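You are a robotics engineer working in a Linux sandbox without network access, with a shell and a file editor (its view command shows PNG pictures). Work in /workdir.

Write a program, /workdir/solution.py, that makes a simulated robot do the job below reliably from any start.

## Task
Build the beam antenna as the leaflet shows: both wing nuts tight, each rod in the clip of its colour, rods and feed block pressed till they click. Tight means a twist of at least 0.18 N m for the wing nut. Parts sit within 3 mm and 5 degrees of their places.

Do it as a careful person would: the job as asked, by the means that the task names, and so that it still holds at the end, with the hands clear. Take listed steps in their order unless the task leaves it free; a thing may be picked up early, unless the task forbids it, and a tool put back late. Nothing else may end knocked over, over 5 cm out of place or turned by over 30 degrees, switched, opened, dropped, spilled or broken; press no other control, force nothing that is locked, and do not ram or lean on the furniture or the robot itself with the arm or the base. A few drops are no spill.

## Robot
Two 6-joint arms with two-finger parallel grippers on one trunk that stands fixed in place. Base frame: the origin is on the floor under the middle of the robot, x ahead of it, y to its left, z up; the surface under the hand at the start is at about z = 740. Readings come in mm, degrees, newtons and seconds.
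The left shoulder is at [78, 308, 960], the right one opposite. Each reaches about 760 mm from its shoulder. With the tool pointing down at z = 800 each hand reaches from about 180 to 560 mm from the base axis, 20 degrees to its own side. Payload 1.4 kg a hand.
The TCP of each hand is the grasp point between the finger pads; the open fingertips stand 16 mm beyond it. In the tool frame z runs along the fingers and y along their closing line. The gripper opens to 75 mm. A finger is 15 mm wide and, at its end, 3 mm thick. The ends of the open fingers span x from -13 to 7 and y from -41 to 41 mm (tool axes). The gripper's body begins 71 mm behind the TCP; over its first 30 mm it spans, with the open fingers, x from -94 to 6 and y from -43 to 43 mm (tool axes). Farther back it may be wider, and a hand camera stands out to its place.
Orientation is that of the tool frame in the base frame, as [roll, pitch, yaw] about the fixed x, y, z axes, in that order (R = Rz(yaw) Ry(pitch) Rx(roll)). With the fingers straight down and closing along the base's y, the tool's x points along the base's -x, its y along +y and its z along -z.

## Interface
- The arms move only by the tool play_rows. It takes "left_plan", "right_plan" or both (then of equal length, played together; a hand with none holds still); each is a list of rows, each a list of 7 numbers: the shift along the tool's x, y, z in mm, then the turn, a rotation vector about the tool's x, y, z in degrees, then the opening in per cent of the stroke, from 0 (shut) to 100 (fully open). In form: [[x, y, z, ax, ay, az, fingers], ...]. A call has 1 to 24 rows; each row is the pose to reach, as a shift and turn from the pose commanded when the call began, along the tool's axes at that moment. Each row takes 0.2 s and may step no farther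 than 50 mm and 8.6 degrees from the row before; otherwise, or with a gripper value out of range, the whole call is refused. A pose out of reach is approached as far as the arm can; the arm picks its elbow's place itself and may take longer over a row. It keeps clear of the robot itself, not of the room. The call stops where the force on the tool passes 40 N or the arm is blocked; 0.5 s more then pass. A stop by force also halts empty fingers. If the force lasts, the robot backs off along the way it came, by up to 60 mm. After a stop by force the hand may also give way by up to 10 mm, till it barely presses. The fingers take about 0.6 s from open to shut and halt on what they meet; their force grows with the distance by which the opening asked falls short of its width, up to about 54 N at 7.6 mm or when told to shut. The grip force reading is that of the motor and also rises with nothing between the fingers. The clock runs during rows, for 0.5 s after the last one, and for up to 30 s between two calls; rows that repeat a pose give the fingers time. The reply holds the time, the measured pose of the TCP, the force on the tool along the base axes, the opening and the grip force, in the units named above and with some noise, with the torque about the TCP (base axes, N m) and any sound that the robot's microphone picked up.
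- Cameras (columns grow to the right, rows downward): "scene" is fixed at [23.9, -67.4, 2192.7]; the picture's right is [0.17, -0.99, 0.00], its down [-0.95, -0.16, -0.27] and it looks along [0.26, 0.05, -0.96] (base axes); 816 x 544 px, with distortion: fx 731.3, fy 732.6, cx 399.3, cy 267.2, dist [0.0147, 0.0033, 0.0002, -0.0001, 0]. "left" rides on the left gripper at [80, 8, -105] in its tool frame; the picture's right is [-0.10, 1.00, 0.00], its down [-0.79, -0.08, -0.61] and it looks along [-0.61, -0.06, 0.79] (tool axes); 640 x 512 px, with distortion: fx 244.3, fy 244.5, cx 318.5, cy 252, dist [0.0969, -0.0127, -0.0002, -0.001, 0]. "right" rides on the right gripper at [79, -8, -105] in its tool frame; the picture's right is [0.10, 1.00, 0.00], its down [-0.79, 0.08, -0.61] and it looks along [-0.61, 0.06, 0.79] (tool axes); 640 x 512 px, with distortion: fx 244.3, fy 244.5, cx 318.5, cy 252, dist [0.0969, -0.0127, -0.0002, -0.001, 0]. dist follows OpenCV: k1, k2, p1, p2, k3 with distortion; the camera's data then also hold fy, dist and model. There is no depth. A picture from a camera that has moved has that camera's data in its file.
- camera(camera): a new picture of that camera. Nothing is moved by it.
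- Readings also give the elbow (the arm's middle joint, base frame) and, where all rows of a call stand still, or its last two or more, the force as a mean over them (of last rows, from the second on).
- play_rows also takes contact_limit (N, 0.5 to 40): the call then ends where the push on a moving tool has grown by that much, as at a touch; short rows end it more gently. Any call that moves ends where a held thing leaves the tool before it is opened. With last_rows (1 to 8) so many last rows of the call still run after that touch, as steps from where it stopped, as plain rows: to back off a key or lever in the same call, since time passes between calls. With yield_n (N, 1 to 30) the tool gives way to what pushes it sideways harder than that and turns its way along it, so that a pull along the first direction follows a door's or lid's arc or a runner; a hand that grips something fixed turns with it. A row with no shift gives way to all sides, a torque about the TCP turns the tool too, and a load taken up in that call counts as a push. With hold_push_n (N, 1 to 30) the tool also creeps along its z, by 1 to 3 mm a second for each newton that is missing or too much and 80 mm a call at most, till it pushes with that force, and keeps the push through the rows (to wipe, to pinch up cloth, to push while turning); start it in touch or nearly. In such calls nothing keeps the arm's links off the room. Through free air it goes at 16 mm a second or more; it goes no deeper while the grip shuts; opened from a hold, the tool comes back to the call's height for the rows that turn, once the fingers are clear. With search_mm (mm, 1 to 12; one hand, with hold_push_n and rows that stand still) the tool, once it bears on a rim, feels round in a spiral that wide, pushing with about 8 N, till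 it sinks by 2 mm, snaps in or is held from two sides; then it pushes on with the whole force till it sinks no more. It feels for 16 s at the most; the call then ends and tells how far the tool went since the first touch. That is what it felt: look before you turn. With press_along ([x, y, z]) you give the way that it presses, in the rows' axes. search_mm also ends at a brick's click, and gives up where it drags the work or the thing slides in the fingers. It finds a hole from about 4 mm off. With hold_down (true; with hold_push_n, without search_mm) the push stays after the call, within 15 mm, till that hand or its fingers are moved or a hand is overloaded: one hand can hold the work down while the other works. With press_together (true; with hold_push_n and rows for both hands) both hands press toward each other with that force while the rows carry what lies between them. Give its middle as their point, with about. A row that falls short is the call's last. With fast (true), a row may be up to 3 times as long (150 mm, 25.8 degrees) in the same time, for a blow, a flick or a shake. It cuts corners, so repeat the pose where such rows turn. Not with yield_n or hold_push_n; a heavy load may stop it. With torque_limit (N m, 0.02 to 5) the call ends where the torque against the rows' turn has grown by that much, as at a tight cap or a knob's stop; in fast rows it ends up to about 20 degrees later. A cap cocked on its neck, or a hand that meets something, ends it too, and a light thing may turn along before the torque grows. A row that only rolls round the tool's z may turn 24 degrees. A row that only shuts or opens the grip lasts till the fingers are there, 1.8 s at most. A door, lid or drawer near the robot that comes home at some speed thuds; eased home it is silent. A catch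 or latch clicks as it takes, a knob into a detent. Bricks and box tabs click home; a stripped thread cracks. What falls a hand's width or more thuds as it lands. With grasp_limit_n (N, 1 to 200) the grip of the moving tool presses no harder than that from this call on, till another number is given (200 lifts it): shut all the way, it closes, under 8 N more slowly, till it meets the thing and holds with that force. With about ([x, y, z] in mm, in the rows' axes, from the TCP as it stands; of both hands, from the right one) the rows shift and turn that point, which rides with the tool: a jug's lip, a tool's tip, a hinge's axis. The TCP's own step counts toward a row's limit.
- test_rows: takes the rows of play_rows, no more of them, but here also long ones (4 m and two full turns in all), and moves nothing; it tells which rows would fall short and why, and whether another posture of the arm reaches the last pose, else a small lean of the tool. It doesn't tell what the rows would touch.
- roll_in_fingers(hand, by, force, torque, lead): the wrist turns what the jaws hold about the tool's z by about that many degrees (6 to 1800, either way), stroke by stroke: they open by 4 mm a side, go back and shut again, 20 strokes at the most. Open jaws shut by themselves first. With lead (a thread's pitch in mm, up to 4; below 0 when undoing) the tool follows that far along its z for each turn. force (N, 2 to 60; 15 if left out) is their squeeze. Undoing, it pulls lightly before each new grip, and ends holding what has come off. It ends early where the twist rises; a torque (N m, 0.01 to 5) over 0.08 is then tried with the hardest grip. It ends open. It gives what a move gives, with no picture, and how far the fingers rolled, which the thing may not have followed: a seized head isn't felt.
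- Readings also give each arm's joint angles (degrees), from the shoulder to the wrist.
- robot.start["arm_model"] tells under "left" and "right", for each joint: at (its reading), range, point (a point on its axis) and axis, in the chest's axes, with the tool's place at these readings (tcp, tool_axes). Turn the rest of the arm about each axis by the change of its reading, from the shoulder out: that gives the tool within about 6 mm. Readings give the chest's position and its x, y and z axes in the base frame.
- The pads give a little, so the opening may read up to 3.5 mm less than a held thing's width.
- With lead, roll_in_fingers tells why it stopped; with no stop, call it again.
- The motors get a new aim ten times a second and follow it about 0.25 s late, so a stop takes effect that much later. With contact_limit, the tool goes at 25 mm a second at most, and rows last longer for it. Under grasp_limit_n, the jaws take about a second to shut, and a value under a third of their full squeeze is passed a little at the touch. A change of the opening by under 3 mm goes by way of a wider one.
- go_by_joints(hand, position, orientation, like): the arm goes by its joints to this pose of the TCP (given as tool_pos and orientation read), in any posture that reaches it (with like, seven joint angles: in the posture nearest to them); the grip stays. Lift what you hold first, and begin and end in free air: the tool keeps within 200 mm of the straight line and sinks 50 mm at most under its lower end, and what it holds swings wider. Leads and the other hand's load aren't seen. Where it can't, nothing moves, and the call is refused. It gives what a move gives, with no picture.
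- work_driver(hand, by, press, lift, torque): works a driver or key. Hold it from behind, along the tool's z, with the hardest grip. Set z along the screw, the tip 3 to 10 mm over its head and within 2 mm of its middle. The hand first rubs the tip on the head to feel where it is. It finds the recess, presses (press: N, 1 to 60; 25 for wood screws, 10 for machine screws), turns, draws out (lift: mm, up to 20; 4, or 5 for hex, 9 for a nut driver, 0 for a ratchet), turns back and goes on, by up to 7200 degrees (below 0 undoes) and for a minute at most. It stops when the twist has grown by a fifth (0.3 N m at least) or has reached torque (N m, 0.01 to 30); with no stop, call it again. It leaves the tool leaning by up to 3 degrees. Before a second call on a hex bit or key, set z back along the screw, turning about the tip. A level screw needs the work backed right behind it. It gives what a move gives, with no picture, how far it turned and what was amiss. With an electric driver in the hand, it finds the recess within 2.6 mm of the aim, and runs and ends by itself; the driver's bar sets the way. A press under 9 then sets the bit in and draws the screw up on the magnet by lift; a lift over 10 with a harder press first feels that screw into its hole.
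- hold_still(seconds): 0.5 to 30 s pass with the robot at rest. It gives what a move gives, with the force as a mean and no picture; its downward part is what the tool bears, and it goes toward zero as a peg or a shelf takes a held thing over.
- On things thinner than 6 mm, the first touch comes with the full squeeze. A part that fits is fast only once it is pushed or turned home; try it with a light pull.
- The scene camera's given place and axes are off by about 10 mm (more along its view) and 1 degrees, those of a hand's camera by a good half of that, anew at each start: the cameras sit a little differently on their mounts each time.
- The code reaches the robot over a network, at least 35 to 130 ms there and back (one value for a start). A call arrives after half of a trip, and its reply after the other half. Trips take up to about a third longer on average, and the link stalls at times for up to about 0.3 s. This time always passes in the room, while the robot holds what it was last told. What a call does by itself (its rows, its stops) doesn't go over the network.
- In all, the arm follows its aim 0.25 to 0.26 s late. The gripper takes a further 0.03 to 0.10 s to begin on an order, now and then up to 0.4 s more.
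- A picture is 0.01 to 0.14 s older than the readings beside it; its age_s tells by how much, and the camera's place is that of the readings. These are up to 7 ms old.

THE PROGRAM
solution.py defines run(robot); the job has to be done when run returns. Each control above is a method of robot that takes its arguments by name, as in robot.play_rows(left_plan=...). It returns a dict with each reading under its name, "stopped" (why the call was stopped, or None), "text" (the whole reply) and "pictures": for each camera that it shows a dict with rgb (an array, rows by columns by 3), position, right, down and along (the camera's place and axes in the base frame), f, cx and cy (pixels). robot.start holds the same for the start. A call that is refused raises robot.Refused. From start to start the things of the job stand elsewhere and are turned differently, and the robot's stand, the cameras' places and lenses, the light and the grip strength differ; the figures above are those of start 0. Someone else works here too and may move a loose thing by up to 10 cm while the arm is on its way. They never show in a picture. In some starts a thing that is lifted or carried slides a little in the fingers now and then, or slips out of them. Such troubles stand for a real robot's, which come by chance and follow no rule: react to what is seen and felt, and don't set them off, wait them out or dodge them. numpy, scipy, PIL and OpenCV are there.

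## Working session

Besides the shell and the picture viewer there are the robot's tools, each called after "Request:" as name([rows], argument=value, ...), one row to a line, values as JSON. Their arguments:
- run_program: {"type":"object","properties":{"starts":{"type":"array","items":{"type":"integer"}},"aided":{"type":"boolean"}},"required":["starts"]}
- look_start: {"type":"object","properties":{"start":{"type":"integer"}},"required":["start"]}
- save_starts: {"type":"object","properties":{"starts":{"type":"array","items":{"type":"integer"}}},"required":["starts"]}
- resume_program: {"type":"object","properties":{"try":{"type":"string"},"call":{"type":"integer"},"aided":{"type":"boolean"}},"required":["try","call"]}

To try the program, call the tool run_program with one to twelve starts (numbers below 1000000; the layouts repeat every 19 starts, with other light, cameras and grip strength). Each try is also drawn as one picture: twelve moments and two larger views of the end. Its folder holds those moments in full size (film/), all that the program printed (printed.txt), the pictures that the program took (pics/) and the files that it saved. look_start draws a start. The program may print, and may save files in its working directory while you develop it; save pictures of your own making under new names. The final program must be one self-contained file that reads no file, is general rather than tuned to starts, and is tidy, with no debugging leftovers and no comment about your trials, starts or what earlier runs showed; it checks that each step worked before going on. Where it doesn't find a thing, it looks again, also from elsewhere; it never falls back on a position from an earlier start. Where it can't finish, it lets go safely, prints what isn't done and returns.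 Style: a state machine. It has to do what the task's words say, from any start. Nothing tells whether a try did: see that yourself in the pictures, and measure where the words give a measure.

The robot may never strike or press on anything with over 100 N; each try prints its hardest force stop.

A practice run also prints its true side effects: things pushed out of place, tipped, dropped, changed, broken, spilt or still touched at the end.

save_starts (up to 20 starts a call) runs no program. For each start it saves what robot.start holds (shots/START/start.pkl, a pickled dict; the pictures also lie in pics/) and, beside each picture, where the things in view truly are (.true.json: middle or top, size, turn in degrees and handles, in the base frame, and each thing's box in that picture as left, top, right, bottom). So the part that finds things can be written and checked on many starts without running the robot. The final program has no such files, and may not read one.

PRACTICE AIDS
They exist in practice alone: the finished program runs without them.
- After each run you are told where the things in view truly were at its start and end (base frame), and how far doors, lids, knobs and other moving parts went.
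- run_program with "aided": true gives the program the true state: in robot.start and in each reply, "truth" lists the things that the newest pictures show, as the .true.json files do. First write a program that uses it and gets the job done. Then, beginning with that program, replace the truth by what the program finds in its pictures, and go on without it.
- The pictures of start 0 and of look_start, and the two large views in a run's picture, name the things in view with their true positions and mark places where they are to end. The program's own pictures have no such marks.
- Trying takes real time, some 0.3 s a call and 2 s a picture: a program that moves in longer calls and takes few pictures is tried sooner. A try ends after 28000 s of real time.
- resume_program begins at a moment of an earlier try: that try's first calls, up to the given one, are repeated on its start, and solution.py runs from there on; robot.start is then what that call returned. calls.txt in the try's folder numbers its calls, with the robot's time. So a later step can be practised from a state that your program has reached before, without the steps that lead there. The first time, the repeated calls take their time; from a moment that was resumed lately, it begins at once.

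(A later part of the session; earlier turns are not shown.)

```bash
cd /workdir && cat src/h_route.py
```

```text
# ---------------------------------------------------------------------------- grips and routes

ORDER = ["bracket", "nut 1", "nut 2", "black", "white", "feed", "brown", "red", "orange", "yellow", "green", "blue"]
NUT_SEAT, SOCKET_FLOOR = 791.0, 24.6
GRIP_ANGLES = wrap(np.arange(0, 360, 10))
SPARE_OPENING, LEAN_COST = 12.0, 0.35


def seats(name):
    """The poses in the boom's frame in which a part is in its place; for a nut, set on its stud."""
    if kind_of(name) == "nut":
        return np.array([shift(0, STUDS[int(name[-1]) - 1], STUD_TOP) @ turn(yaw * Z) for yaw in range(0, 360, 15)])
    y, z = {"bracket": (np.mean(STUDS), 0), "feed": (CLIPS["white"], SOCKET_FLOOR)}.get(name) or (CLIPS[name], 0)
    return np.array([shift(0, y, BOOM_TOP + z) @ turn(yaw * Z) for yaw in (90, -90)])


@dataclasses.dataclass
class Grip:
    """A way to hold a part, which may be turned about the closing line."""
    closing: np.ndarray
    point: tuple
    in_tool: tuple
    width: float
    floor: float
    angles: list
    risk: float = 0.0
    mounting_risk: float = 0.0
    lean: int = 0

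    def pose(self, degrees, side=1):
        """The tool's pose in the part's frame, with the fingertips kept above the floor height."""
        along = turn(degrees * self.closing)[:3, :3] @ -Z
        T = frame(cross(side * self.closing, along), along, self.point) @ shift(-np.array(self.in_tool, float))
        lowest = carry(T, np.vstack(finger_rings(self.width, 1)[:2]))[:, 2].min()
        return T @ shift(0, 0, -max(0, self.floor - lowest) / -along[2]) if abs(degrees) <= 55 else T


ANY, UPRIGHT, UP_OR_DOWN = [(0, 180)], [(0, 50)], [(0, 50), (130, 180)]
GRIPS = {
    "rod": [Grip(X, (0, 0, 15.8), (0, 0, 10), 20, 9.5, UP_OR_DOWN),
            Grip(Y, (0, 0, 15.8), (11, 0, 11), 28, 4, ANY, 0.3, 0.9, 1),
            Grip(Y, (0, 0, 15.8), (1, 0, 20.3), 28, 0, ANY, 0.6, 0.9, 1),
            Grip(Y, (0, 0, 15.8), (-10, 0, 16), 28, 0, ANY, 0.6, 0.9, 1)],
    "feed": [Grip(X, (0, 0, 15), (0, 0, 11), 20, 8.5, ANY, 0, 0, 1),
             Grip(Y, (0, 0, 15), (0, 0, 12), 30, 8.5, ANY, 0.05, 0.05, 1)],
    "nut": [Grip(X, (0, 0, 15), (0, 0, 12), 31.6, 9, ANY, 0, 0, 2),
            Grip(Y, (0, 0, 6), (0.5, 0, 13), 12, 2.2, UP_OR_DOWN, 0.3, 0.3)],
    "bracket": [Grip(X, (0, 0, 9), (0, 0, 12), 18.5, 5.2, UPRIGHT),
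                Grip(Y, (0, 0, 6), (0, 0, 11), 35.8, 1.7, ANY, 0.2, 0.2, 2)]}

# Holds that only serve to fetch a part: the axes that the closing line may have, the point held, the width there,
# the range of that point's z in the tool frame, how far askew the fingers may close, and the risk.
FETCHES = {
    "rod": [(X, (0, 0, 15.8), 20, (9, 16), 18, 0), (Y, (0, 0, 15.8), 28, (12, 20), 12, 0.5),
            *((X + Z, (0, y, 15.8), 6, (9, 13), 18, abs(y) / 120) for y in (-52, -30, 30, 52))],
    "feed": [(X, (0, 0, 15), 20, (8, 16), 25, 0), (Y, (0, 0, 15), 30, (8, 16), 22, 0)],
    "nut": [(X, (0, 0, 15), 31.6, (10, 15), 22, 0), (Y, (0, 0, 6), 12, (11, 15), 42, 0),
            *((Y, (x, 0, 15), 2.6, (9, 14), 42, 0.4) for x in (-13, 13)),
            *((Z, (0, y, 4.55), 9.1, (12, 14.5), 28, 0.4) for y in (-4, 4))],
    "bracket": [(X, (0, 0, 9), 18.5, (11, 14), 18, 0), (Y, (0, 0, 6), 35.8, (9, 14), 20, 0.1)]}


@dataclasses.dataclass
class Pick:
    """How to pick a part up: the tool's pose in the part's frame before the fingers close, and after."""
    cost: float
    arm: Arm = None
    before: np.ndarray = None
    after: np.ndarray = None
    width: float = 0.0
    opening: float = 0.0


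def tilts(tools):
    return np.degrees(np.arccos(np.clip(-tools[..., 2, 2], -1, 1)))


def posture_costs(arm, tools):
    """A cost for rows of tool poses that grows as they lean over and as the joints near their limits."""
    body = hand_balls(40)[hand_balls(40)[:, 3] > 10]
    usable = tilts(tools) < 58
    usable[usable] = (tools[usable][:, 2, :3] @ body[:, :3].T + tools[usable][:, 2, 3:] - body[:, 3]).min(1) > TABLE
    costs = np.full(len(tools), np.inf, np.float32)
    costs[usable] = arm.strain(tools[usable]) + (tilts(tools[usable]) / 70) ** 2
    return costs


def tightness(tools, opening, obstacles, rises):
    """A cost for tool poses, and the ways to and from them, that grows as the hand comes near other things."""
    balls = hand_balls(round(opening))
    tips, rest = balls[balls[:, 2] > 0], balls[balls[:, 2] <= 0]
    gaps = np.minimum(obstacles.clearance(tools, tips) + 2, obstacles.clearance(tools, rest))
    for moved in (tools @ shift(0, 0, -14), tools @ shift(0, 0, -BACK_OFF), *(shift(0, 0, z) @ tools for z in rises)):
        if (free := gaps > 0).any():
            gaps[free] = np.minimum(gaps[free], obstacles.clearance(moved[free], balls))
    return np.where(gaps > 0, 0.15 * np.maximum(0, 6 - gaps) + 1.2 * np.maximum(0, 2 - gaps), np.inf)


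def span(shape, grasps):
    """For rows of tool poses in a part's frame: the opening at which the fingers just pass the part."""
    points = (thinned(shape.cloud, 2.5) - grasps[:, None, :3, 3]) @ grasps[:, :3, :3]
    back = np.interp(points[..., 2], *np.array(FINGER)[::-1, [0, 2]].T)
    between = (points[..., 2] < 17.5) & (points[..., 0] < 7.5) & (points[..., 0] > back - 1.5)
    return 2 * (abs(points[..., 1]) * between).max(1)


class Grasps:
    """All grasps of one kind of part, and what each costs at each place where the part may be put down."""

    def __init__(self, kind, arms):
        self.kind, self.arms = kind, arms
        rows = list(itertools.product(GRIPS[kind], (1, -1), GRIP_ANGLES))
        self.grips, self.angles = [grip for grip, _, _ in rows], np.array([a for _, _, a in rows])
        self.poses = np.array([grip.pose(a, side) for grip, side, a in rows])
        self.widths = np.array([grip.width for grip in self.grips])
        self.mounting_risks = np.array([grip.mounting_risk for grip in self.grips])
        longest = Obstacles([SHAPES["black" if kind == "rod" else kind].cloud])
        self.risks = np.array([
            grip.risk if any(low <= abs(a) <= high for low, high in grip.angles)
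            and longest.clearance(T, hand_balls(round(grip.width + 6)), False)[0] > -0.5 else np.inf
            for (grip, _, a), T in zip(rows, self.poses)], np.float32)
        self.places = self.table = None

    def reach(self, poses):
        """For each arm, pose of the part and grasp: the cost of the posture and of the grip."""
        usable = np.isfinite(self.risks)
        costs = np.full((len(self.arms), len(poses), len(self.poses)), np.inf, np.float32)
        tools = (poses[:, None] @ self.poses[usable]).reshape(-1, 4, 4)
        for cost, arm in zip(costs, self.arms):
            cost[:, usable] = posture_costs(arm, tools).reshape(len(poses), -1)
        return costs + self.risks

    def staging(self):
        """Places on the bare mat where the part may be put down, and the costs of all grasps there."""
        if self.table is None:
            rests = [laid(self.kind, rest @ shift(-CORES[self.kind])) for rest in RESTS[self.kind][:2]]
            draws = np.random.default_rng(0).uniform((-178, -310, 0), (125, 310, 360), (7000, 3))
            places = np.array([shift(x, y, 0) @ turn(yaw * Z) @ rests[k % 3 == 0 and self.kind != "bracket"]
                               for k, (x, y, yaw) in enumerate(draws)])
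            fixture = Obstacles([FIXTURE.cloud])
            self.places = places[fixture.clearance(places, coarse_balls(model(self.kind)), False) > 4][:2200]
            self.table = np.concatenate([self.reach(some) for some in np.array_split(self.places, 22)], axis=1)
        return self.places, self.table

    def crowding(self, pose, wanted, obstacles, rises):
        """A cost for each wanted grasp of the part at this pose that grows as the hand comes near other things."""
        costs = np.full(len(self.poses), np.inf, np.float32)
        for width in np.unique(self.widths[wanted]):
            some = wanted & (self.widths == width)
            costs[some] = tightness(pose @ self.poses[some], width + SPARE_OPENING, obstacles, rises)
        return costs

    def gripping(self, pose, obstacles):
        """For each arm and grasp, the cost of picking the part up where it lies."""
        costs = self.reach(pose[None])[:, 0]
        return costs + self.crowding(pose, np.isfinite(costs).any(0), obstacles, (RISE,))

    def leaned(self, costs):
        """The costs of putting the part down, given that it may be let go leaning a little."""
        families = costs.reshape(*costs.shape[:-1], -1, len(GRIP_ANGLES))
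        limits = np.array([grip.lean for grip in self.grips[::len(GRIP_ANGLES)]])[:, None]
        least = families
        for step in (-2, -1, 1, 2):
            extra = np.where(abs(step) <= limits, LEAN_COST * abs(step), np.inf).astype(np.float32)
            least = np.minimum(least, np.roll(families, step, -1) + extra)
        return least.reshape(costs.shape)

    def like(self, grasp):
        """Which of the grasps hold the part nearly as this one does."""
        point = shift(carry(grasp, (0, 0, 12)))
        off = differences(np.linalg.inv(self.poses) @ point, (inverse(grasp) @ point)[None])
        return (np.linalg.norm(off[:, :3], axis=1) < 7) & (np.linalg.norm(off[:, 3:], axis=1) < 11)

    def fetch(self, pose, obstacles, seed=0):
        """The best of many holds that may be askew, for a part that no proper grasp can get at."""
        random, best, count = np.random.default_rng(seed), Pick(np.inf), 2500
        for arm, (axes, point, width, depths, limit, risk) in itertools.product(self.arms, FETCHES[self.kind]):
            angles = np.c_[random.normal(heading(pose[:3, 3] - arm.base), 35, count), random.uniform(-57, 10, count),
                           random.uniform(-160, 160, count)]
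            before = np.tile(np.eye(4), (count, 1, 1))
            before[:, :3, :3] = pose[:3, :3].T @ Rotation.from_euler("ZYZ", angles, True).as_matrix() @ DOWN[:3, :3]
            depth = random.uniform(*depths, count)
            before[:, :3, 3] = point - before[:, :3, 2] * depth[:, None]
            line = before[:, :3, 1]
            skew = np.degrees(np.arccos((line * unit(line * axes)).sum(1).clip(-1, 1)))
            costs = np.where(skew < limit, risk + (skew / limit) ** 2 + 0.6 * (depth - depths[0]) / np.ptp(depths), np.inf)
            costs[skew < limit] += posture_costs(arm, pose @ before[skew < limit])
            some = [k for k in np.argsort(costs)[:220] if costs[k] < best.cost]
            if not some:
                continue
            before, line, costs, skew = before[some], line[some], costs[some], skew[some]
            after = np.array([turn(a * unit(cross(y, unit(y * axes))), np.array(point)) @ T
                              for a, y, T in zip(skew, line, before)])
            costs[span(model(self.kind), after) > width + 1.5] = np.inf
            openings = 4 * np.ceil((np.maximum(span(model(self.kind), before), width) + 7) / 4)
            for opening in np.unique(openings[np.isfinite(costs)]):
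                alike = (openings == opening) & np.isfinite(costs)
                costs[alike] += tightness(pose @ before[alike], opening, obstacles, (RISE,))
            if costs[k := costs.argmin()] < best.cost:
                best = Pick(costs[k], arm, before[k], after[k], width, openings[k])
        return best


def coarse_balls(shape):
    points = thinned(shape.cloud, 14)
    return np.c_[points, np.full(len(points), 5.0)]


def covered(name, pose, obstacles, height):
    """Whether something is in the way of lifting this part straight up by this much."""
    return obstacles.shortfall(pose, part_balls(name, np.eye(4)), [height * Z]) > 0.5


def upcoming(bench, names):
    """The shapes and poses that these parts will have on the boom."""
    return [(shape_of(name), bench.boom @ seats(name)[0]) for name in names]


class Route:
    """The cheapest way to get one part to its place, if need be by putting it down and gripping it anew.

    If other parts are to be mounted before it, the route begins by putting it down where it stays within reach.
    """

    HOP = 1.0

    def __init__(self, grasps, bench, name, coming=(), away_from=None):
        self.grasps, self.bench, self.name, self.early, self.away_from = grasps, bench, name, bool(coming), away_from
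        self.now = bench.obstacles(name)
        self.later = bench.obstacles(name, upcoming(bench, coming)) if coming else self.now
        self.seats = bench.boom @ seats(name)
        costs = self.turnable(grasps.reach(self.seats))
        for k, seat in enumerate(self.seats):
            wanted = np.isfinite(costs[:, k]).any(0) & (abs(grasps.angles) <= 50)
            costs[:, k] += grasps.crowding(seat, wanted, self.later, (14, RISE))
        self.finish = (costs.min(1) + grasps.mounting_risks).astype(np.float32)
        self.places = None

    def turnable(self, costs):
        """The costs at each seat, along the second axis, allowing for the first turn that a nut is given."""
        return np.maximum.reduce([np.roll(costs, k, 1) for k in range(5 if kind_of(self.name) == "nut" else 1)])

    def stage(self):
        """Finds the free places for putting the part down."""
        if self.places is None:
            places, table = self.grasps.staging()
            balls = coarse_balls(shape_of(self.name))
            gaps = np.min([self.later.clearance(shift(0, 0, z) @ places, balls, False) for z in (0, 16, 32)], axis=0)
            costs = 0.015 * (Obstacles.FAR - gaps)
            neighbours = [(pose, 90, 0.5) for name, pose in self.bench.loose.items() if name != self.name]
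            for pose, radius, cost in neighbours + [(self.away_from, 220, 3)] * (self.away_from is not None):
                costs += cost * np.maximum(0, 1 - np.linalg.norm(places[:, :2, 3] - pose[:2, 3], axis=1) / radius)
            free = (gaps > 4) & np.isfinite(table).any((0, 2))
            self.places, self.checked = places[free], np.zeros(free.sum(), bool)
            self.table, self.rents = table[:, free], costs[free].astype(np.float32)
            self.putting = self.grasps.leaned(self.table)
            self.appraise()

    def appraise(self):
        """Works out what remains to be done from each place, and from each arm and grasp by way of a put-down."""
        holding = self.finish
        for _ in range(3):
            self.lying = (self.table + holding[:, None]).min((0, 2), initial=np.inf) + self.rents + self.HOP
            self.onward = (self.putting + self.lying[:, None]).min(1, initial=np.inf)
            holding = np.minimum(self.finish, self.onward)

    def holds_good(self, place):
        """Whether the crowding at all places on the way on from this one was known; if not, it now is at one more."""
        for _ in range(3):
            if not self.checked[place]:
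                wanted = np.isfinite(self.table[:, place]).any(0)
                self.table[:, place] += self.grasps.crowding(self.places[place], wanted, self.later, (RISE,))
                self.putting[:, place], self.checked[place] = self.grasps.leaned(self.table[:, place]), True
                self.appraise()
                return False
            costs = self.table[:, place] + np.minimum(self.finish, self.onward)
            arm, grasp = np.unravel_index(costs.argmin(), costs.shape)
            if self.finish[arm, grasp] <= self.onward[arm, grasp]:
                break
            place = (self.putting[arm, :, grasp] + self.lying).argmin()
        return True

    def pick(self, shunned=()):
        """The start of the best route from where the part lies. Shunned picks have failed before."""
        pose, grasps = self.bench.loose[self.name], self.grasps
        if covered(self.name, pose, self.now, 9):
            return Pick(np.inf)
        start = grasps.gripping(pose, self.now)
        for failed in shunned:
            start[grasps.arms.index(failed.arm)] += 0.7 * grasps.like(failed.before)
        costs = start + (np.inf if self.early or self.away_from is not None else self.finish)
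        if np.isfinite(start).any() and costs.min() > start.min() + self.HOP + 0.3:
            self.stage()
            for _ in range(150 if len(self.places) else 0):
                round_about = start + self.onward
                arm, grasp = np.unravel_index(round_about.argmin(), start.shape)
                if round_about.min() >= costs.min():
                    break
                if self.holds_good((self.putting[arm, :, grasp] + self.lying).argmin()):
                    costs = np.minimum(costs, round_about)
                    break
        arm, k = np.unravel_index(costs.argmin(), costs.shape)
        best = Pick(float(costs.min()), grasps.arms[arm], grasps.poses[k], grasps.poses[k], grasps.widths[k],
                    grasps.widths[k] + SPARE_OPENING)
        for seed in range(4 * (start[arm, k] > 1.6 or best.cost > 6)):
            fetch = grasps.fetch(pose, self.now, 4 * len(shunned) + seed)
            fetch.cost += self.HOP + 1.2
            if (best := min(best, fetch, key=lambda pick: pick.cost)).cost < 5:
                break
        return best

    def destination(self, arm, held, impatience, avoided=()):
        """Where to take the part that this arm holds, and whether that is its seat. None if there is nowhere."""
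        def dislike(poses):
            return sum(np.linalg.norm(poses[:, :3, 3] - pose[:3, 3], axis=1) < 40 for pose in avoided)

        grasp, opening = inverse(held), max(arm.opening + 1, 4) + SPARE_OPENING - 2
        like, best = self.grasps.like(grasp), (np.inf, None, False)
        if like.any() and not self.early and self.away_from is None:
            costs = self.turnable(posture_costs(arm, self.seats @ grasp)[None])[0] + dislike(self.seats)
            costs[costs < 9] += tightness(self.seats[costs < 9] @ grasp, opening, self.now, (14, RISE))
            risk = (self.grasps.risks + self.grasps.mounting_risks)[like].min()
            best = costs.min() + risk - impatience, self.seats[costs.argmin()], True
        if best[0] > self.HOP + 0.3:
            self.stage()
            limit = max([0, *(grip.lean for grip in itertools.compress(self.grasps.grips, like))])
            ways = [(step, turn(half * Z) @ turn(10 * step * grasp[:3, 1], CORES[self.grasps.kind]))
                    for step in range(-limit, limit + 1) for half in (0, 180)]
            costs = np.array([posture_costs(arm, self.places @ way @ grasp) + LEAN_COST * abs(step) for step, way in ways])
            costs += dislike(self.places)
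            for _ in range(300 if len(self.places) else 0):
                way, place = np.unravel_index((costs + self.lying).argmin(), costs.shape)
                if (cost := costs[way, place] + self.lying[place]) >= best[0]:
                    break
                pose = laid(self.grasps.kind, self.places[place] @ ways[way][1])
                cost += tightness((pose @ grasp)[None], opening, self.now, (RISE,))[0]
                if cost >= best[0] or self.holds_good(place):
                    costs[way, place], best = np.inf, min(best, (cost, pose, False), key=lambda option: option[0])
        note("destination", best[0], best[2], None if best[1] is None else best[1][:3, 3])
        return best[1:] if np.isfinite(best[0]) else None
```

```bash
cd /workdir && sed -n 1,360p src/i_job.py
```

```text
# ---------------------------------------------------------------------------- the job

RIMS = {"rod": 8.6, "feed": 7.2, "bracket": STUD_TOP - BOOM_TOP}
FEELING = (0, 0, 0, 0.6, 0.8, 1, 1.2, 1.4, 1.6, 1.8, 2, 2.2)
PITCH, AMPLE_TWIST = 1.05, 0.42


class State(enum.Enum):
    LOCATE = "find the board"
    SURVEY = "look over the bench"
    SEEK = "look for a missing part"
    CHOOSE = "choose the next move"
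    PICK = "pick a part up"
    CARRY = "carry it"
    PUT_DOWN = "put it down for a better grip"
    INSERT = "set it in its place"
    PRESS = "press it home"
    START_NUT = "start a nut on its stud"
    TIGHTEN = "turn the nut by one stroke"
    INSPECT = "check the finished antenna"
    RECOVER = "get clear after a mishap"
    FINISH = "let go and draw back"
    DONE = "done"


def at_rest(name, pose):
    """A seen pose made exact if the part plainly stands or lies flat, and the doubt about it."""
    kind = kind_of(name)
    core = carry(pose, CORES[kind])
    for down in (-Z, X, -X) if kind in ("rod", "feed") else (-Z,):
        down = pose[:3, :3] @ down
        level = turn(angle(down, -Z) * unit(cross(down, -Z)), core) @ pose
        if angle(down, -Z) < (3 if kind == "rod" else 6) and abs(laid(kind, level)[2, 3] - level[2, 3]) < 1.6:
            return laid(kind, level), spread(1.2, 1.2, 0.2, 0.6, 0.6, 2)
    return pose, spread(1.2, 1.2, 0.8, 2.5, 2.5, 2)


def gap(A, B):
    """How far two poses are apart, a degree counting like a millimetre."""
    off = difference(A, B)
    return norm(off[:3]) + norm(off[3:])


def aligned(held, grasp, share):
    """A part's pose in the tool frame once the closing fingers have centred it, and turned it by this share."""
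    line, point = held[:3, :3] @ grasp[:3, 1], carry(held @ grasp, (0, 0, 12))
    return shift(0, -point[1], 0) @ turn(share * angle(line, Y) * unit(cross(line, Y)), point) @ held


def turning(pose, degrees, axis):
    """The poses of a hand that turns a nut clockwise by each of these angles."""
    return np.array([shift(0, 0, -PITCH * a / 360) @ turn(-a * Z, axis) @ pose for a in degrees])


def stroke_length(arm, tool, axis, opening, obstacles):
    """How far the hand can turn a nut from this pose."""
    angles = np.arange(0, 216, 5)
    tools = turning(tool, angles, axis)
    joints = arm.solve(tools)
    free = (arm.chain.room(joints) > 4) & (arm.room(shift(0, 0, RISE) @ tools) > 1)
    free[1:] &= abs(np.diff(joints, axis=0)).max(1) < 30
    count = np.argmin(np.r_[free, False])
    if count:
        free[:count:2] = obstacles.clearance(tools[:count:2], hand_balls(round(opening))) > 1
    return 5 * (np.argmin(np.r_[free, False]) - 1)


class Builder:
    """The state machine. Each state is a method that does one step, checks it, and names the next state."""

    def __init__(self, robot):
        self.robot, self.bench = robot, Bench()
        self.arms = [Arm(robot, side, self.bench) for side in ("left", "right")]
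        self.grasps = {kind: Grasps(kind, self.arms) for kind in RESTS}
        self.arm, self.name = self.arms[0], None
        self.route = self.plan = self.goal = self.origin = self.grip_doubt = self.threading = None
        self.doubts, self.hints, self.views, self.avoided = {}, {}, [], []
        self.aside, self.taps = np.zeros(6), 0
        self.counts, self.shunned = collections.Counter(), collections.defaultdict(list)
        self.problem, self.inspected = None, False

    def run(self, state=State.LOCATE):
        while state is not State.DONE:
            note("STATE", state, self)
            try:
                state = getattr(self, state.name.lower())()
            except (Trouble, self.robot.Refused) as trouble:
                note("TROUBLE", trouble)
                self.problem = f"{trouble} (step: {state.value})"
                if state is State.PICK:
                    self.shunned[self.name].append(self.plan)
                elif self.arm.load and self.goal is not None:
                    self.avoided.append(self.goal)
                state = State.RECOVER if self.again("trouble", 30) else State.DONE if state is State.FINISH else State.FINISH
        if self.todo:
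            print(f"Not done: {', '.join(self.todo)}. Last problem: {self.problem}.")
        else:
            print("The antenna is built.")

    # ------------------------------------------------------------------ helpers

    @property
    def todo(self):
        return [name for name in ORDER if name not in self.bench.mounted]

    def again(self, what, most):
        """Counts one more try at something, and tells whether that is still within bounds."""
        self.counts[what] += 1
        return self.counts[what] <= most

    def use(self, arm):
        for other in self.arms:
            if other is not arm:
                self.arm = other
                other.park()
        self.arm = arm

    def give_up(self, problem):
        self.problem = problem
        return State.FINISH

    def lose(self, name, near):
        """Forgets where a part is, but for the point near which it was last."""
        note("LOST", name, near)
        self.bench.loose.pop(name, None)
        self.hints[name], self.threading = np.array([*near[:2], MAT]), None
        return State.SEEK

    def scan(self, target, height, swing=0, second=False):
        """Takes a picture of a point with the nearer hand, or with the other one if it can."""
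        arms = sorted(self.arms, key=lambda arm: norm(arm.base - target) - 60 * (arm is self.arm), reverse=second)
        for arm in arms:
            if (joints := arm.viewpoint(target, height, swing)) is not None and norm(arm.base - target) < 700 + 300 * (not second):
                self.use(arm)
                arm.transit(joints, 10)
                self.views = self.views[-17:] + [arm.look()]
                return self.views[-1]
        return None

    def recognise_parts(self, area, least=None):
        """Enters the missing parts that the latest pictures show. Gives the spots that deserve a closer look."""
        missing = [name for name in self.todo if name not in self.bench.loose]
        found, doubtful = find_parts(self.views, missing, self.bench, area)
        for name, seen in found.items():
            note("seen", name, seen.score, seen.margin, carry(seen.pose, shape_of(name).middle), angle(seen.pose[:3, 2], Z))
            if seen.sure or least and seen.score > least:
                self.bench.loose[name], self.doubts[name] = at_rest(name, seen.pose)
            else:
                self.hints[name] = seen.pose[:3, 3]
        return doubtful

    def follow(self, name, view, play=(0.5, 0.5, 0.1, 0.3, 0.3, 1)):
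        """Finds a loose part anew near its known pose. Tells whether it is still there."""
        shape, pose, others = shape_of(name), self.bench.loose[name], self.bench.things(name)
        doubt = self.doubts[name] + spread(*play)
        near, found, remaining = refine(shape, pose, view, doubt, others)
        moved, score = search(shape, pose, view, 4 * doubt + spread(4, 4, 0.3, 1, 1, 6), others, 1 if found > 0.7 else 6)
        note("follow", name, found, score, difference(near, pose), difference(moved, pose))
        if score > found + 0.08:
            near, found, remaining = refine(shape, moved, view, doubt + spread(2, 2, 0, 0, 0, 2), others)
        if found > 0.45:
            self.bench.loose[name], self.doubts[name] = near, remaining
        return found > 0.45

    def exposure(self, tool):
        """How much of the part at hand the camera would see with the tool at this pose."""
        eye, name = (tool @ self.arm.calibration.mount)[:3, 3], self.name
        return exposure(shape_of(name), self.bench.loose[name], eye, self.bench.things(name))

    def lookout(self, tool):
        """The lowest pose over this one from which the camera has a good view of the part at hand."""
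        heights = np.array([0, 25, 50, 80])
        poses = np.array([shift(0, 0, height) @ tool for height in heights])
        merits = np.minimum([self.exposure(pose) for pose in poses], 0.8) - heights / 400
        return poses[np.argmax(merits * (self.arm.room(poses) > 0))]

    def watch_load(self, view):
        """Measures how the part sits in the fingers. Gives how far it has slid, or raises Trouble if it is gone."""
        arm, shape, held = self.arm, shape_of(self.name), self.arm.load[1]
        view = arm.close_up(view)
        kept, found, _ = refine(shape, held, view, self.grip_doubt)
        slid, score = search(shape, held, view, spread(4, 0.4, 4, 0.7, 8, 0.7), starts=2 if found > 0.7 else 8)
        if score < 0.5:
            slid, score = max((slid, score), search(shape, held, view, spread(9, 1, 9, 4, 30, 4), starts=40), key=lambda r: r[1])
        note("load", found, score, arm.opening, difference(kept, held), difference(slid, held))
        if max(found, score) < 0.3 and arm.opening < max(1.5, self.plan.width - 4):
            arm.load = None
            raise Trouble(f"the {self.name} slipped out of the fingers")
        if score > max(found + 0.07 + 0.01 * gap(slid @ shift(shape.middle), held @ shift(shape.middle)), 0.45):
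            kept, _, self.grip_doubt = refine(shape, slid, view, spread(2, 0.3, 2, 0.5, 4, 0.5))
        arm.load = self.name, kept
        return gap(kept @ shift(shape.middle), held @ shift(shape.middle))

    def over_seat(self, height, aside):
        """The tool's pose that puts the held part at this height over its seat, and this far aside."""
        return shift(0, 0, height) @ nudge(self.bench.boom @ self.goal, aside) @ inverse(self.arm.load[1])

    def miss(self):
        """How far a new picture shows the held part to be from its seat."""
        self.arm.look(learn=False)
        return difference(self.arm.pose @ self.arm.load[1], self.bench.boom @ self.goal)

    def lower(self, rim, depth):
        """Lowers the held part toward its seat. Gives how far off it ends, or None if it needs carrying anew.

        Each time the aim allows for how far the part has missed so far; later aims also feel round the place.
        """
        arm, self.taps = self.arm, self.taps + 1
        if self.taps > 12:
            self.avoided += [self.goal] * 4
            self.shunned[self.name].append(self.plan)
            return None
        feel = np.array([np.cos(2.4 * self.taps), np.sin(2.4 * self.taps), 0, 0, 0, 0]) * FEELING[self.taps - 1]
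        if self.taps == 1 and self.watch_load(arm.look()) > 6:
            return None
        arm.slide(self.over_seat(rim + 8, self.aside + feel), 0.2, rest=2)
        if self.watch_load(arm.look()) > 6:
            return None
        arm.slide(self.over_seat(depth, self.aside + feel), 0.07, via=[self.over_seat(rim + 3, self.aside + feel)])
        off = self.miss()
        note("tap", self.taps, self.aside[[0, 1, 5]], feel[:2], off, arm.force, arm.clicked)
        self.aside = np.clip(self.aside - 0.55 * (off - feel) * [1, 1, 0, 0, 0, 1], -4, 4)
        return off

    def offset(self, name, seat, view):
        """How far a picture shows a part to be from a pose in the boom's frame. None if it is not there."""
        shape, pose = shape_of(name), self.bench.boom @ seat
        others = [(shape_of(key), self.bench.boom @ place) for key, place in self.bench.mounted.items() if key != name]
        seen, found = search(shape, pose, view, spread(0.7, 0.7, 3, 2, 2, 2), [(BOOM, self.bench.boom), *others], 4)
        note("offset", name, found, difference(seen, pose))
        return difference(seen, pose) if found > 0.45 else None

    # ------------------------------------------------------------------ states

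    def locate(self):
        start, views = self.robot.start, []
        for camera, picture in start["pictures"].items():
            views.append(View(picture))
            if camera != "scene":
                hide_hand(views[-1], read_pose(start, camera), start[camera + "_grip_width"], 14)
        stand = find_stand(views)
        for arm in self.arms:
            arm.calibration = Calibration(arm.chain, stand, arm.mount)
            arm.study_fingers([start["pictures"][arm.side]], arm.opening)
            arm.look(start["pictures"][arm.side])
        for arm in sorted(self.arms, key=lambda arm: -arm.sign * start[arm.side + "_tool_pos"][1]):
            arm.jump(arm.parking)
        return State.SURVEY

    def survey(self):
        """Looks over the whole bench with both hands, which also teaches each where it truly is."""
        middle, swing = np.mean([arm.base[1] for arm in self.arms]), (0, 40, -40)[self.counts["survey"] % 3]
        if not self.again("survey", 5):
            return self.give_up("a part could not be found")
        self.views = []
        for arm in self.arms:
            self.use(arm)
            rows = [y for y in (400, 240, 80, -80, -240, -400) if (y - middle) * arm.sign > 0][::arm.sign]
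            for x, opening, row in ((-150, 45, rows), (70, 10, rows[::-1])):
                pictures = []
                for y in row:
                    if (joints := arm.viewpoint(np.array([x, y, MAT]), 885, swing)) is not None:
                        arm.transit(joints, opening)
                        pictures.append(arm.picture())
                        if y == row[-1] and self.counts["survey"] == 1:
                            arm.study_fingers(pictures, arm.opening)
                        self.views.append(arm.look(pictures[-1]))
        if not all(arm.calibration.sights for arm in self.arms):
            self.problem = "the work board could not be found"
            return State.SURVEY
        doubtful = self.recognise_parts(AREA)
        for name in self.todo:
            if name not in self.bench.loose and name not in self.hints and doubtful:
                self.hints[name] = doubtful.pop(0)
        return State.SEEK

    def seek(self):
        """Looks closely where a missing part may be, then round that place, then everywhere."""
        missing = [name for name in self.todo if name not in self.bench.loose]
        hinted = [name for name in missing if name in self.hints]
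        if not hinted:
            needed = missing and (missing[0] == self.todo[0] or self.counts["survey"] < 2)
            return State.SURVEY if needed else State.CHOOSE
        name, near = hinted[0], self.hints[hinted[0]]
        if not self.again(("seek", name), 12):
            return self.give_up(f"the {name} could not be found")
        area = np.clip([near[:2] - 150, near[:2] + 150], *AREA)
        for height, least, looks in (
                (865, None, [(0, 0, 0, False), (0, 0, 55, False)]),
                (865, None, [(-70, 70, 0, False), (70, 70, -30, False), (70, -70, 0, False), (-70, -70, 30, False)]),
                (835, 0.5, [(0, 0, -55, False), (0, 0, 20, False), (0, 0, 0, True)])):
            for x, y, swing, second in looks:
                target = (near if x else self.hints[name]) + [x, y, 0]
                self.scan(np.array([*np.clip(target[:2], *AREA), MAT]), height, swing, second)
            self.recognise_parts(area, least)
            if name in self.bench.loose:
                break
        self.hints = {key: spot for key, spot in self.hints.items() if key != name and key not in self.bench.loose}
        return State.SEEK

    def choose(self):
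        """Plans the next pick: the next part, or one that would get out of reach or is in the way."""
        bench, todo = self.bench, self.todo
        self.views = []
        if not todo:
            return State.FINISH if self.inspected else State.INSPECT
        if todo[0] not in bench.loose:
            return State.SEEK
        for k, name in enumerate(todo[1:], 1):
            if name in bench.loose and self.endangered(name, todo[0]) and self.counts["early", name] < 2:
                if self.take_on(Route(self.grasps[kind_of(name)], bench, name, todo[:k])):
                    return State.PICK
        if self.take_on(Route(self.grasps[kind_of(todo[0])], bench, todo[0])):
            return State.PICK
        ends = bench.loose[todo[0]], bench.boom @ seats(todo[0])[0]
        for name in sorted(bench.loose, key=lambda name: norm((bench.loose[name] - ends[0])[:3, 3]))[1:]:
            pose = bench.loose.pop(name)
            helps = Route(self.grasps[kind_of(todo[0])], bench, todo[0]).pick().cost < np.inf
            bench.loose[name] = pose
            if helps and self.take_on(Route(self.grasps[kind_of(name)], bench, name, todo[:todo.index(name)], pose)):
                return State.PICK
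        if self.again(("stuck", todo[0]), 2):
            return self.lose(todo[0], ends[0][:3, 3])
        return self.give_up(f"the {todo[0]} lies where no hand can get at it")

    def endangered(self, name, first):
        """Whether a part is hard to get at, or will be once another one is on the boom."""
        bench, grasps, pose = self.bench, self.grasps[kind_of(name)], self.bench.loose[name]
        if bench.mounted and norm((pose - bench.boom @ seats(first)[0])[:2, 3]) > 280:
            return False
        later = bench.obstacles(name, upcoming(bench, [first]))
        cost = np.inf if covered(name, pose, later, SKY) else grasps.gripping(pose, later).min()
        return cost > 2 or cost > 0.8 and cost > grasps.gripping(pose, bench.obstacles(name)).min() + 0.8

    def take_on(self, route):
        self.route, self.name, self.plan = route, route.name, route.pick(self.shunned[route.name])
        note("plan", self.name, self.plan.cost, self.plan.arm and self.plan.arm.side, self.plan.width, self.plan.opening, route.early, self.plan.arm and tilts(self.bench.loose[self.name] @ self.plan.before))
        return self.plan.cost < np.inf

    def pick(self):
        arm, plan, name, bench = self.plan.arm, self.plan, self.name, self.bench
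        if not self.again(("pick", name), 20):
            return self.give_up(f"the {name} could not be brought to its place")
        self.use(arm)
        planned = bench.loose[name]
        ready = planned @ plan.before @ shift(0, 0, -BACK_OFF)
        lookout = self.lookout(ready)
        arm.approach(lookout, plan.opening)
        if not self.follow(name, arm.look()):
            self.shunned[name].append(plan)
            return self.lose(name, planned[:3, 3])
        self.origin, goal = bench.loose[name], bench.loose[name] @ plan.before
        off = difference(goal, planned @ plan.before)
        if norm(off[:3]) > 4 or norm(off[3:]) > 8:
            return State.CHOOSE
        if gap(lookout, ready) > 1:
            arm.slide(ready, rest=2)
            arm.look()
```

```bash
cd /workdir && sed -n 361,700p src/i_job.py
```

```text
        arm.slide(goal @ shift(0, 0, -12), 0.3, rest=0)
        arm.settle(goal @ shift(0, 0, -12), 1.5, 1, height=3)
        arm.slide(goal, 0.2, rest=0)
        off = arm.settle(goal, 1.0, 3, (0, 0, 12), 1.2)
        note("at grasp", off, arm.force)
        if norm(off[:3]) < 4:
            arm.grip(0, 4)
            if self.measure_grip(arm.look(learn=False)):
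                del bench.loose[name]
                self.goal, self.avoided, self.counts["carry"] = None, [], 0
                seat = min(seats(name), key=lambda seat: gap(bench.boom @ seat, self.origin))
                if kind_of(name) != "nut" and gap(bench.boom @ seat, self.origin) < 18 and self.again(("repress", name), 2):
                    self.goal, self.taps, self.aside, arm.clicked = seat, 0, np.zeros(6), False
                    return State.PRESS
                arm.lift_out()
                return State.CARRY
        self.shunned[name].append(plan)
        arm.let_go(plan.opening)
        self.draw_back()
        return State.CHOOSE if self.follow(name, arm.look(), (2, 2, 0.5, 3, 3, 6)) else self.lose(name, planned[:3, 3])

    def draw_back(self):
        """Takes the open hand off a loose part, to where its camera sees that part."""
        self.arm.back_off()
        if gap(lookout := self.lookout(self.arm.pose), self.arm.pose) > 1:
            self.arm.slide(lookout, rest=2)

    def measure_grip(self, view):
        """Finds how the part sits in the fingers that have just closed on it. Tells whether they hold it."""
        arm, plan, shape = self.arm, self.plan, shape_of(self.name)
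        skew = angle(plan.before[:3, 1], plan.after[:3, 1])
        hide_hand(view, view.tool, arm.opening, 1)
        doubt = self.doubts[self.name] + spread(0.3, 0.5, 0.3, 1.5, 1, 1.5, axes=view.tool)
        doubt += spread(1, 0.5, 1, 4, 5, 4, axes=view.tool) * (skew / 15) ** 2
        starts = [view.tool @ aligned(inverse(view.tool) @ self.origin, plan.after, share)
                  for share in ((1, 0.7, 0.35, 0) if skew > 4 else (1,))]
        others = self.bench.things(self.name)
        pose, found, remaining = max((refine(shape, start, view, doubt, others) for start in starts), key=lambda r: r[1])
        moved, score = search(shape, pose, view, spread(3, 1, 3, 5, 10, 5, axes=view.tool), others, 1 if found > 0.65 else 12)
        note("grip", arm.opening, found, score, difference(pose, self.origin), difference(moved, pose))
        if score > found + 0.1:
            pose, found, remaining = refine(shape, moved, view, 4 * doubt, others)
        if self.exposure(view.tool) < 0.5:
            pose, remaining = starts[0], 4 * doubt
        elif found < 0.4:
            return False
        if not max(1, plan.width - 4) < arm.opening < plan.width + 1.5 + skew / 2:
            return False
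        axes = np.kron(np.eye(2), view.tool[:3, :3])
        arm.load, self.grip_doubt = (self.name, inverse(view.tool) @ pose), axes.T @ remaining @ axes
        return True

    def carry(self):
        arm, name = self.arm, self.name
        self.watch_load(arm.look())
        held = arm.load[1]
        where = self.route.destination(arm, held, 0.4 + 0.6 * self.counts["put down", name], self.avoided)
        if where is None or not self.again("carry", 10):
            self.shunned[name].append(self.plan)
            where = self.origin, False
        goal, mounting = where
        self.goal, self.taps = inverse(self.bench.boom) @ goal if mounting else goal, 0
        self.aside = np.r_[0.8 * unit((goal[:3, 3] - arm.base)[:2]), 0, 0, 0, 0]
        arm.transit(arm.solve(shift(0, 0, RISE + 4) @ goal @ inverse(held))[0])
        return State.PUT_DOWN if not mounting else State.START_NUT if kind_of(name) == "nut" else State.INSERT

    def put_down(self):
        arm, name = self.arm, self.name
        if self.watch_load(arm.look()) > 6:
            return State.CARRY
        held = arm.load[1]
        tool = self.goal @ inverse(held)
        arm.slide(shift(0, 0, 6) @ tool, 0.25, rest=0)
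        arm.slide(shift(0, 0, -1.5) @ tool, 0.1)
        note("put", difference(arm.pose, tool), arm.force)
        pose = arm.pose @ held
        arm.let_go(min(STROKE, max(arm.opening, 3) + SPARE_OPENING))
        self.counts["early" if self.route.early else "put down", name] += 1
        ways = [way for _, _, way in other_ways(kind_of(name), pose)]
        self.bench.loose[name] = min(ways, key=lambda way: norm(rotvec(way @ inverse(pose))))
        self.doubts[name] = spread(2, 2, 0.2, 0.6, 0.6, 3)
        self.draw_back()
        return State.CHOOSE if self.follow(name, arm.look()) else self.lose(name, pose[:3, 3])

    def insert(self):
        arm, name, kind = self.arm, self.name, kind_of(self.name)
        if not self.again(("insert", name), 50):
            return self.give_up(f"the {name} would not go into its place")
        rim, arm.clicked = RIMS[kind], False
        if (off := self.lower(rim, 0.5)) is None:
            return State.CARRY
        if off[2] > rim - 2.2 and norm(off[:2]) < 1.5 and kind != "bracket":
            arm.press(arm.pose, 6, arm.load[1][:3, 3])
            off = self.miss()
            note("pushed", off, arm.force, arm.clicked)
        return State.PRESS if arm.clicked or off[2] < (3 if kind == "bracket" else rim - 2.2) else State.INSERT

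    def press(self):
        arm, name, kind = self.arm, self.name, kind_of(self.name)
        point, off = arm.load[1][:3, 3], difference(arm.pose @ arm.load[1], self.bench.boom @ self.goal)
        tool = self.over_seat(0, off.clip(-1, 1) * [1, 1, 0, 0, 0, 0])
        for force in (3,) if kind == "bracket" else (5, 9, 13, 17, 22):
            clicked = arm.clicked
            arm.press(tool, force, point)
            note("press", force, difference(arm.pose @ shift(point), tool @ shift(point)), arm.force, arm.clicked)
            if clicked or arm.clicked and force > 8:
                break
        arm.press(tool, 0, point)
        if kind != "bracket" and not arm.clicked:
            off = self.offset(name, self.goal, arm.look(learn=False))
            if off is not None and off[2] > 3.5:
                return State.INSERT
        arm.let_go(arm.opening + SPARE_OPENING)
        self.bench.mount(name, self.goal)
        arm.back_off()
        off = self.offset(name, self.goal, arm.look())
        if off is not None and abs(off[2]) < 2 and (arm.clicked or kind == "bracket" or abs(off[2]) < 0.8):
            return State.CHOOSE
        if off is None and arm.clicked:
            return State.CHOOSE
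        return self.unseat(name, self.goal, off)

    def unseat(self, name, seat, off):
        """Notes that a part is this far off its seat, or, with None, that it is gone from there."""
        self.bench.mount(name, None)
        if off is None:
            return self.lose(name, seat[:3, 3])
        self.bench.loose[name], self.doubts[name] = nudge(self.bench.boom @ seat, off), spread(1, 1, 1, 2, 2, 2)
        return State.CHOOSE

    def start_nut(self):
        arm, name = self.arm, self.name
        if not self.again(("insert", name), 50):
            return self.give_up(f"the {name} would not start on its stud")
        if (off := self.lower(0, -3.5)) is None:
            return State.CARRY
        if norm(off[:2]) > 1.3 + FEELING[self.taps - 1] / 2 + 0.3 * self.counts["false start", name]:
            return State.START_NUT
        seat = self.bench.boom @ self.goal
        tool, axis = seat @ inverse(arm.load[1]), seat[:3, 3]
        run = max(30, stroke_length(arm, tool, axis, arm.opening + SPARE_OPENING, self.route.now))
        first = min(40, run // 2)
        self.twist(shift(0, 0, -3) @ tool, axis, first)
        tool = turning(tool, [first], axis)[0]
        note("started", run, difference(arm.pose, tool), arm.force, arm.torque)
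        if not self.holds_fast(tool):
            self.counts["false start", name] += 1
            arm.slide(shift(0, 0, RISE) @ tool, 0.2, rest=2)
            return State.CARRY
        self.twist(shift(0, 0, -1) @ tool, axis, run - first)
        self.bench.loose[name], self.threading = turning(seat, [run], axis)[0], name
        arm.let_go(arm.opening + SPARE_OPENING)
        return State.TIGHTEN

    def holds_fast(self, tool):
        """Tries with a light pull, up and to both sides, whether the held nut has caught the thread."""
        arm, places = self.arm, []
        arm.slide(shift(0, 0, 4) @ tool, 0.1, rest=0)
        for side in (7, -7):
            arm.slide(shift(side, 0, 4) @ tool, 0.15)
            places.append((arm.pose @ arm.load[1])[0, 3])
            note("tug", difference(arm.pose, tool), arm.force)
        if places[0] - places[1] > 8:
            return False
        arm.slide(shift(0, 0, -1) @ tool, 0.1, via=[shift(0, 0, 4) @ tool])
        return True

    def twist(self, tool, axis, run):
        """Turns the held nut clockwise. Tells whether the twist rose before the end of the stroke."""
        path = self.arm.solve(turning(tool, np.r_[2, np.linspace(6, run - 3, run // 8 + 1), run], axis))
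        try:
            self.arm.play(path + self.arm.lead(path), torque_limit=0.25)
        except Trouble:
            return True
        return False

    def wring(self, axis):
        """Turns the held nut on in small steps. Tells whether the twist became ample."""
        arm = self.arm
        for tool in turning(arm.pose, range(6, 55, 6), axis):
            joints = arm.solve(tool)
            if arm.chain.room(joints)[0] < -1:
                break
            arm.play([joints[0] + arm.lead(joints)[0]] * 3)
            twist = arm.torque[2] + cross(arm.pose[:3, 3] - axis, arm.force)[2] / 1000
            note("wring", twist, difference(arm.pose, tool), arm.force)
            if twist > AMPLE_TWIST:
                return True
        return False

    def best_stroke(self, nut):
        """The arm, grasp, and length of the next stroke."""
        grasps, obstacles, best = self.grasps["nut"], self.bench.obstacles(self.name), (0, None, None, 0)
        costs = grasps.reach(nut[None])[:, 0]
        costs += grasps.crowding(nut, np.isfinite(costs).any(0) & (abs(grasps.angles) <= 50), obstacles, (RISE,))
        for a, k in np.argwhere(costs < 3.5):
            arm = self.arms[a]
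            run = stroke_length(arm, nut @ grasps.poses[k], nut[:3, 3], grasps.widths[k] + SPARE_OPENING, obstacles)
            score = run * (1 if arm is self.arm else 0.7) * (1 - tilts(grasps.poses[k]) / 200) / (1 + 0.15 * costs[a, k])
            best = max(best, (score, arm, k, run), key=lambda option: option[0])
        return best[1:]

    def tighten(self):
        name, bench, grasps = self.name, self.bench, self.grasps["nut"]
        if not self.again(("stroke", name), 70):
            return self.give_up(f"the {name} would not get tight")
        arm, k, run = self.best_stroke(bench.loose[name])
        if arm is None:
            return self.give_up(f"no hand can turn the {name}")
        if norm((self.arm.pose - bench.loose[name])[:3, 3]) < 35:
            self.arm.rise(RISE - 4, 0.5)
        self.use(arm)
        grasp, opening = grasps.poses[k], grasps.widths[k] + SPARE_OPENING
        arm.transit(arm.solve(shift(0, 0, RISE - 4) @ bench.loose[name] @ grasp)[0], opening)
        if not self.follow_nut(arm.look()):
            expected = bench.loose[name]
            if not self.find_nut():
                return self.lose(name, expected[:3, 3])
            if gap(bench.loose[name], expected) > 12:
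                return State.TIGHTEN
            self.use(arm)
            arm.transit(arm.solve(shift(0, 0, RISE - 4) @ bench.loose[name] @ grasp)[0], opening)
            arm.look()
        nut = bench.loose[name]
        tool, axis = nut @ grasp, nut[:3, 3]
        arm.slide(tool, 0.3, rest=0)
        arm.settle(tool, 1.3, 2, (0, 0, 12))
        note("stroke", arm.side, run, grasps.angles[k], difference(tool, arm.pose))
        arm.grip(0)
        tight = False
        if abs(arm.opening + 1 - grasps.widths[k]) < 3.5:
            before = arm.pose
            tight = self.twist(shift(0, 0, -0.7) @ tool, axis, run) and self.wring(axis)
            turned = (heading(before[:3, 1]) - heading(arm.pose[:3, 1]) + 30) % 360 - 30
            note("turned", turned, tight, arm.reply["stopped"], arm.force, arm.torque)
            bench.loose[name] = turning(nut, [turned], axis)[0]
        arm.let_go(opening)
        if not tight:
            return State.TIGHTEN
        arm.rise()
        if not self.follow_nut(arm.look()) and not self.find_nut():
            return self.lose(name, axis)
        seat = inverse(bench.boom) @ bench.loose[name]
        if seat[2, 3] > NUT_SEAT + 2.2:
            self.problem = f"the {name} jams above its seat"
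            return State.TIGHTEN if self.again(("jam", name), 2) else State.FINISH
        bench.mount(name, seat)
        self.threading = None
        return State.CHOOSE

    def follow_nut(self, view):
        """Finds how high the nut sits on its stud and how it is turned. Tells whether it is there."""
        name, bench = self.name, self.bench
        nut = bench.loose[name]
        nut = shift(*carry(bench.boom, seats(name)[0][:3, 3])[:2], nut[2, 3]) @ turn(heading(nut[:3, 0]) * Z)
        shape, others = SHAPES["nut"], bench.things(name)
        seen, found = search(shape, nut, view, spread(0.4, 0.4, 0.4, 0.3, 0.3, 6), others)
        note("nut", found, seen[2, 3], difference(seen, nut))
        if found < 0.55:
            other, score = search(shape, nut, view, spread(0.4, 0.4, 1.5, 0.3, 0.3, 50), others, 16)
            note("nut?", score, other[2, 3], difference(other, nut))
            seen, found = (other, score) if score > found + 0.06 else (seen, found)
        if found > 0.44:
            bench.loose[name] = shift(*nut[:2, 3], seen[2, 3]) @ turn(heading(seen[:3, 0]) * Z)
        return found > 0.44

    def find_nut(self):
        """Looks for the nut on its stud from several sides."""
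        for swing in (0, 50, -50):
            if (view := self.scan(self.bench.loose[self.name][:3, 3], 860, swing)) and self.follow_nut(view):
                return True
        return False

    def inspect(self):
        """Looks at every part once more, from other sides if need be. One that is off its seat is taken up again."""
        bench, view = self.bench, None
        for name, seat in sorted(bench.mounted.items(), key=lambda item: item[1][1, 3]):
            offsets = []
            for swing in (None, 0, 50, -50):
                view = view if swing is None else self.scan(seat[:3, 3], 880, swing)
                if view and norm((view.tool - seat)[:2, 3]) < 130 and (off := self.offset(name, seat, view)) is not None:
                    offsets.append(off)
                    if norm(off[:3]) < 2 and norm(off[3:]) < 4.5:
                        break
            else:
                off = np.median(offsets, axis=0) if offsets else None
                if off is None or kind_of(name) in ("rod", "feed") and off[2] > 1.5:
                    self.problem = f"the {name} is not in its place"
                    return self.unseat(name, seat, off)
        self.inspected = True
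        return State.FINISH

    def recover(self):
        arm, name = self.arm, self.name
        if arm.load and arm.opening < self.plan.width - 4:
            arm.load = None
        if arm.load:
            arm.lift_out()
            return State.CARRY
        near = arm.pose[:3, 3]
        if arm.pose[2, 3] < 850:
            arm.grip(min(STROKE, max(arm.asked, arm.opening + SPARE_OPENING * (arm.asked < 1))))
            arm.back_off()
        if self.threading:
            return State.TIGHTEN
        if name in self.todo and name not in self.bench.loose and name not in self.hints:
            return self.lose(name, near)
        return State.CHOOSE if self.counts["survey"] else State.SURVEY

    def finish(self):
        if self.arm.load and self.again("put back", 1):
            arm, tool = self.arm, self.origin @ inverse(self.arm.load[1])
            arm.approach(shift(0, 0, 8) @ tool)
            arm.slide(tool, 0.1)
            arm.let_go(arm.opening + SPARE_OPENING)
            arm.back_off()
        for arm in self.arms:
            arm.park()
        return State.DONE


def run(robot):
    Builder(robot).run()
```

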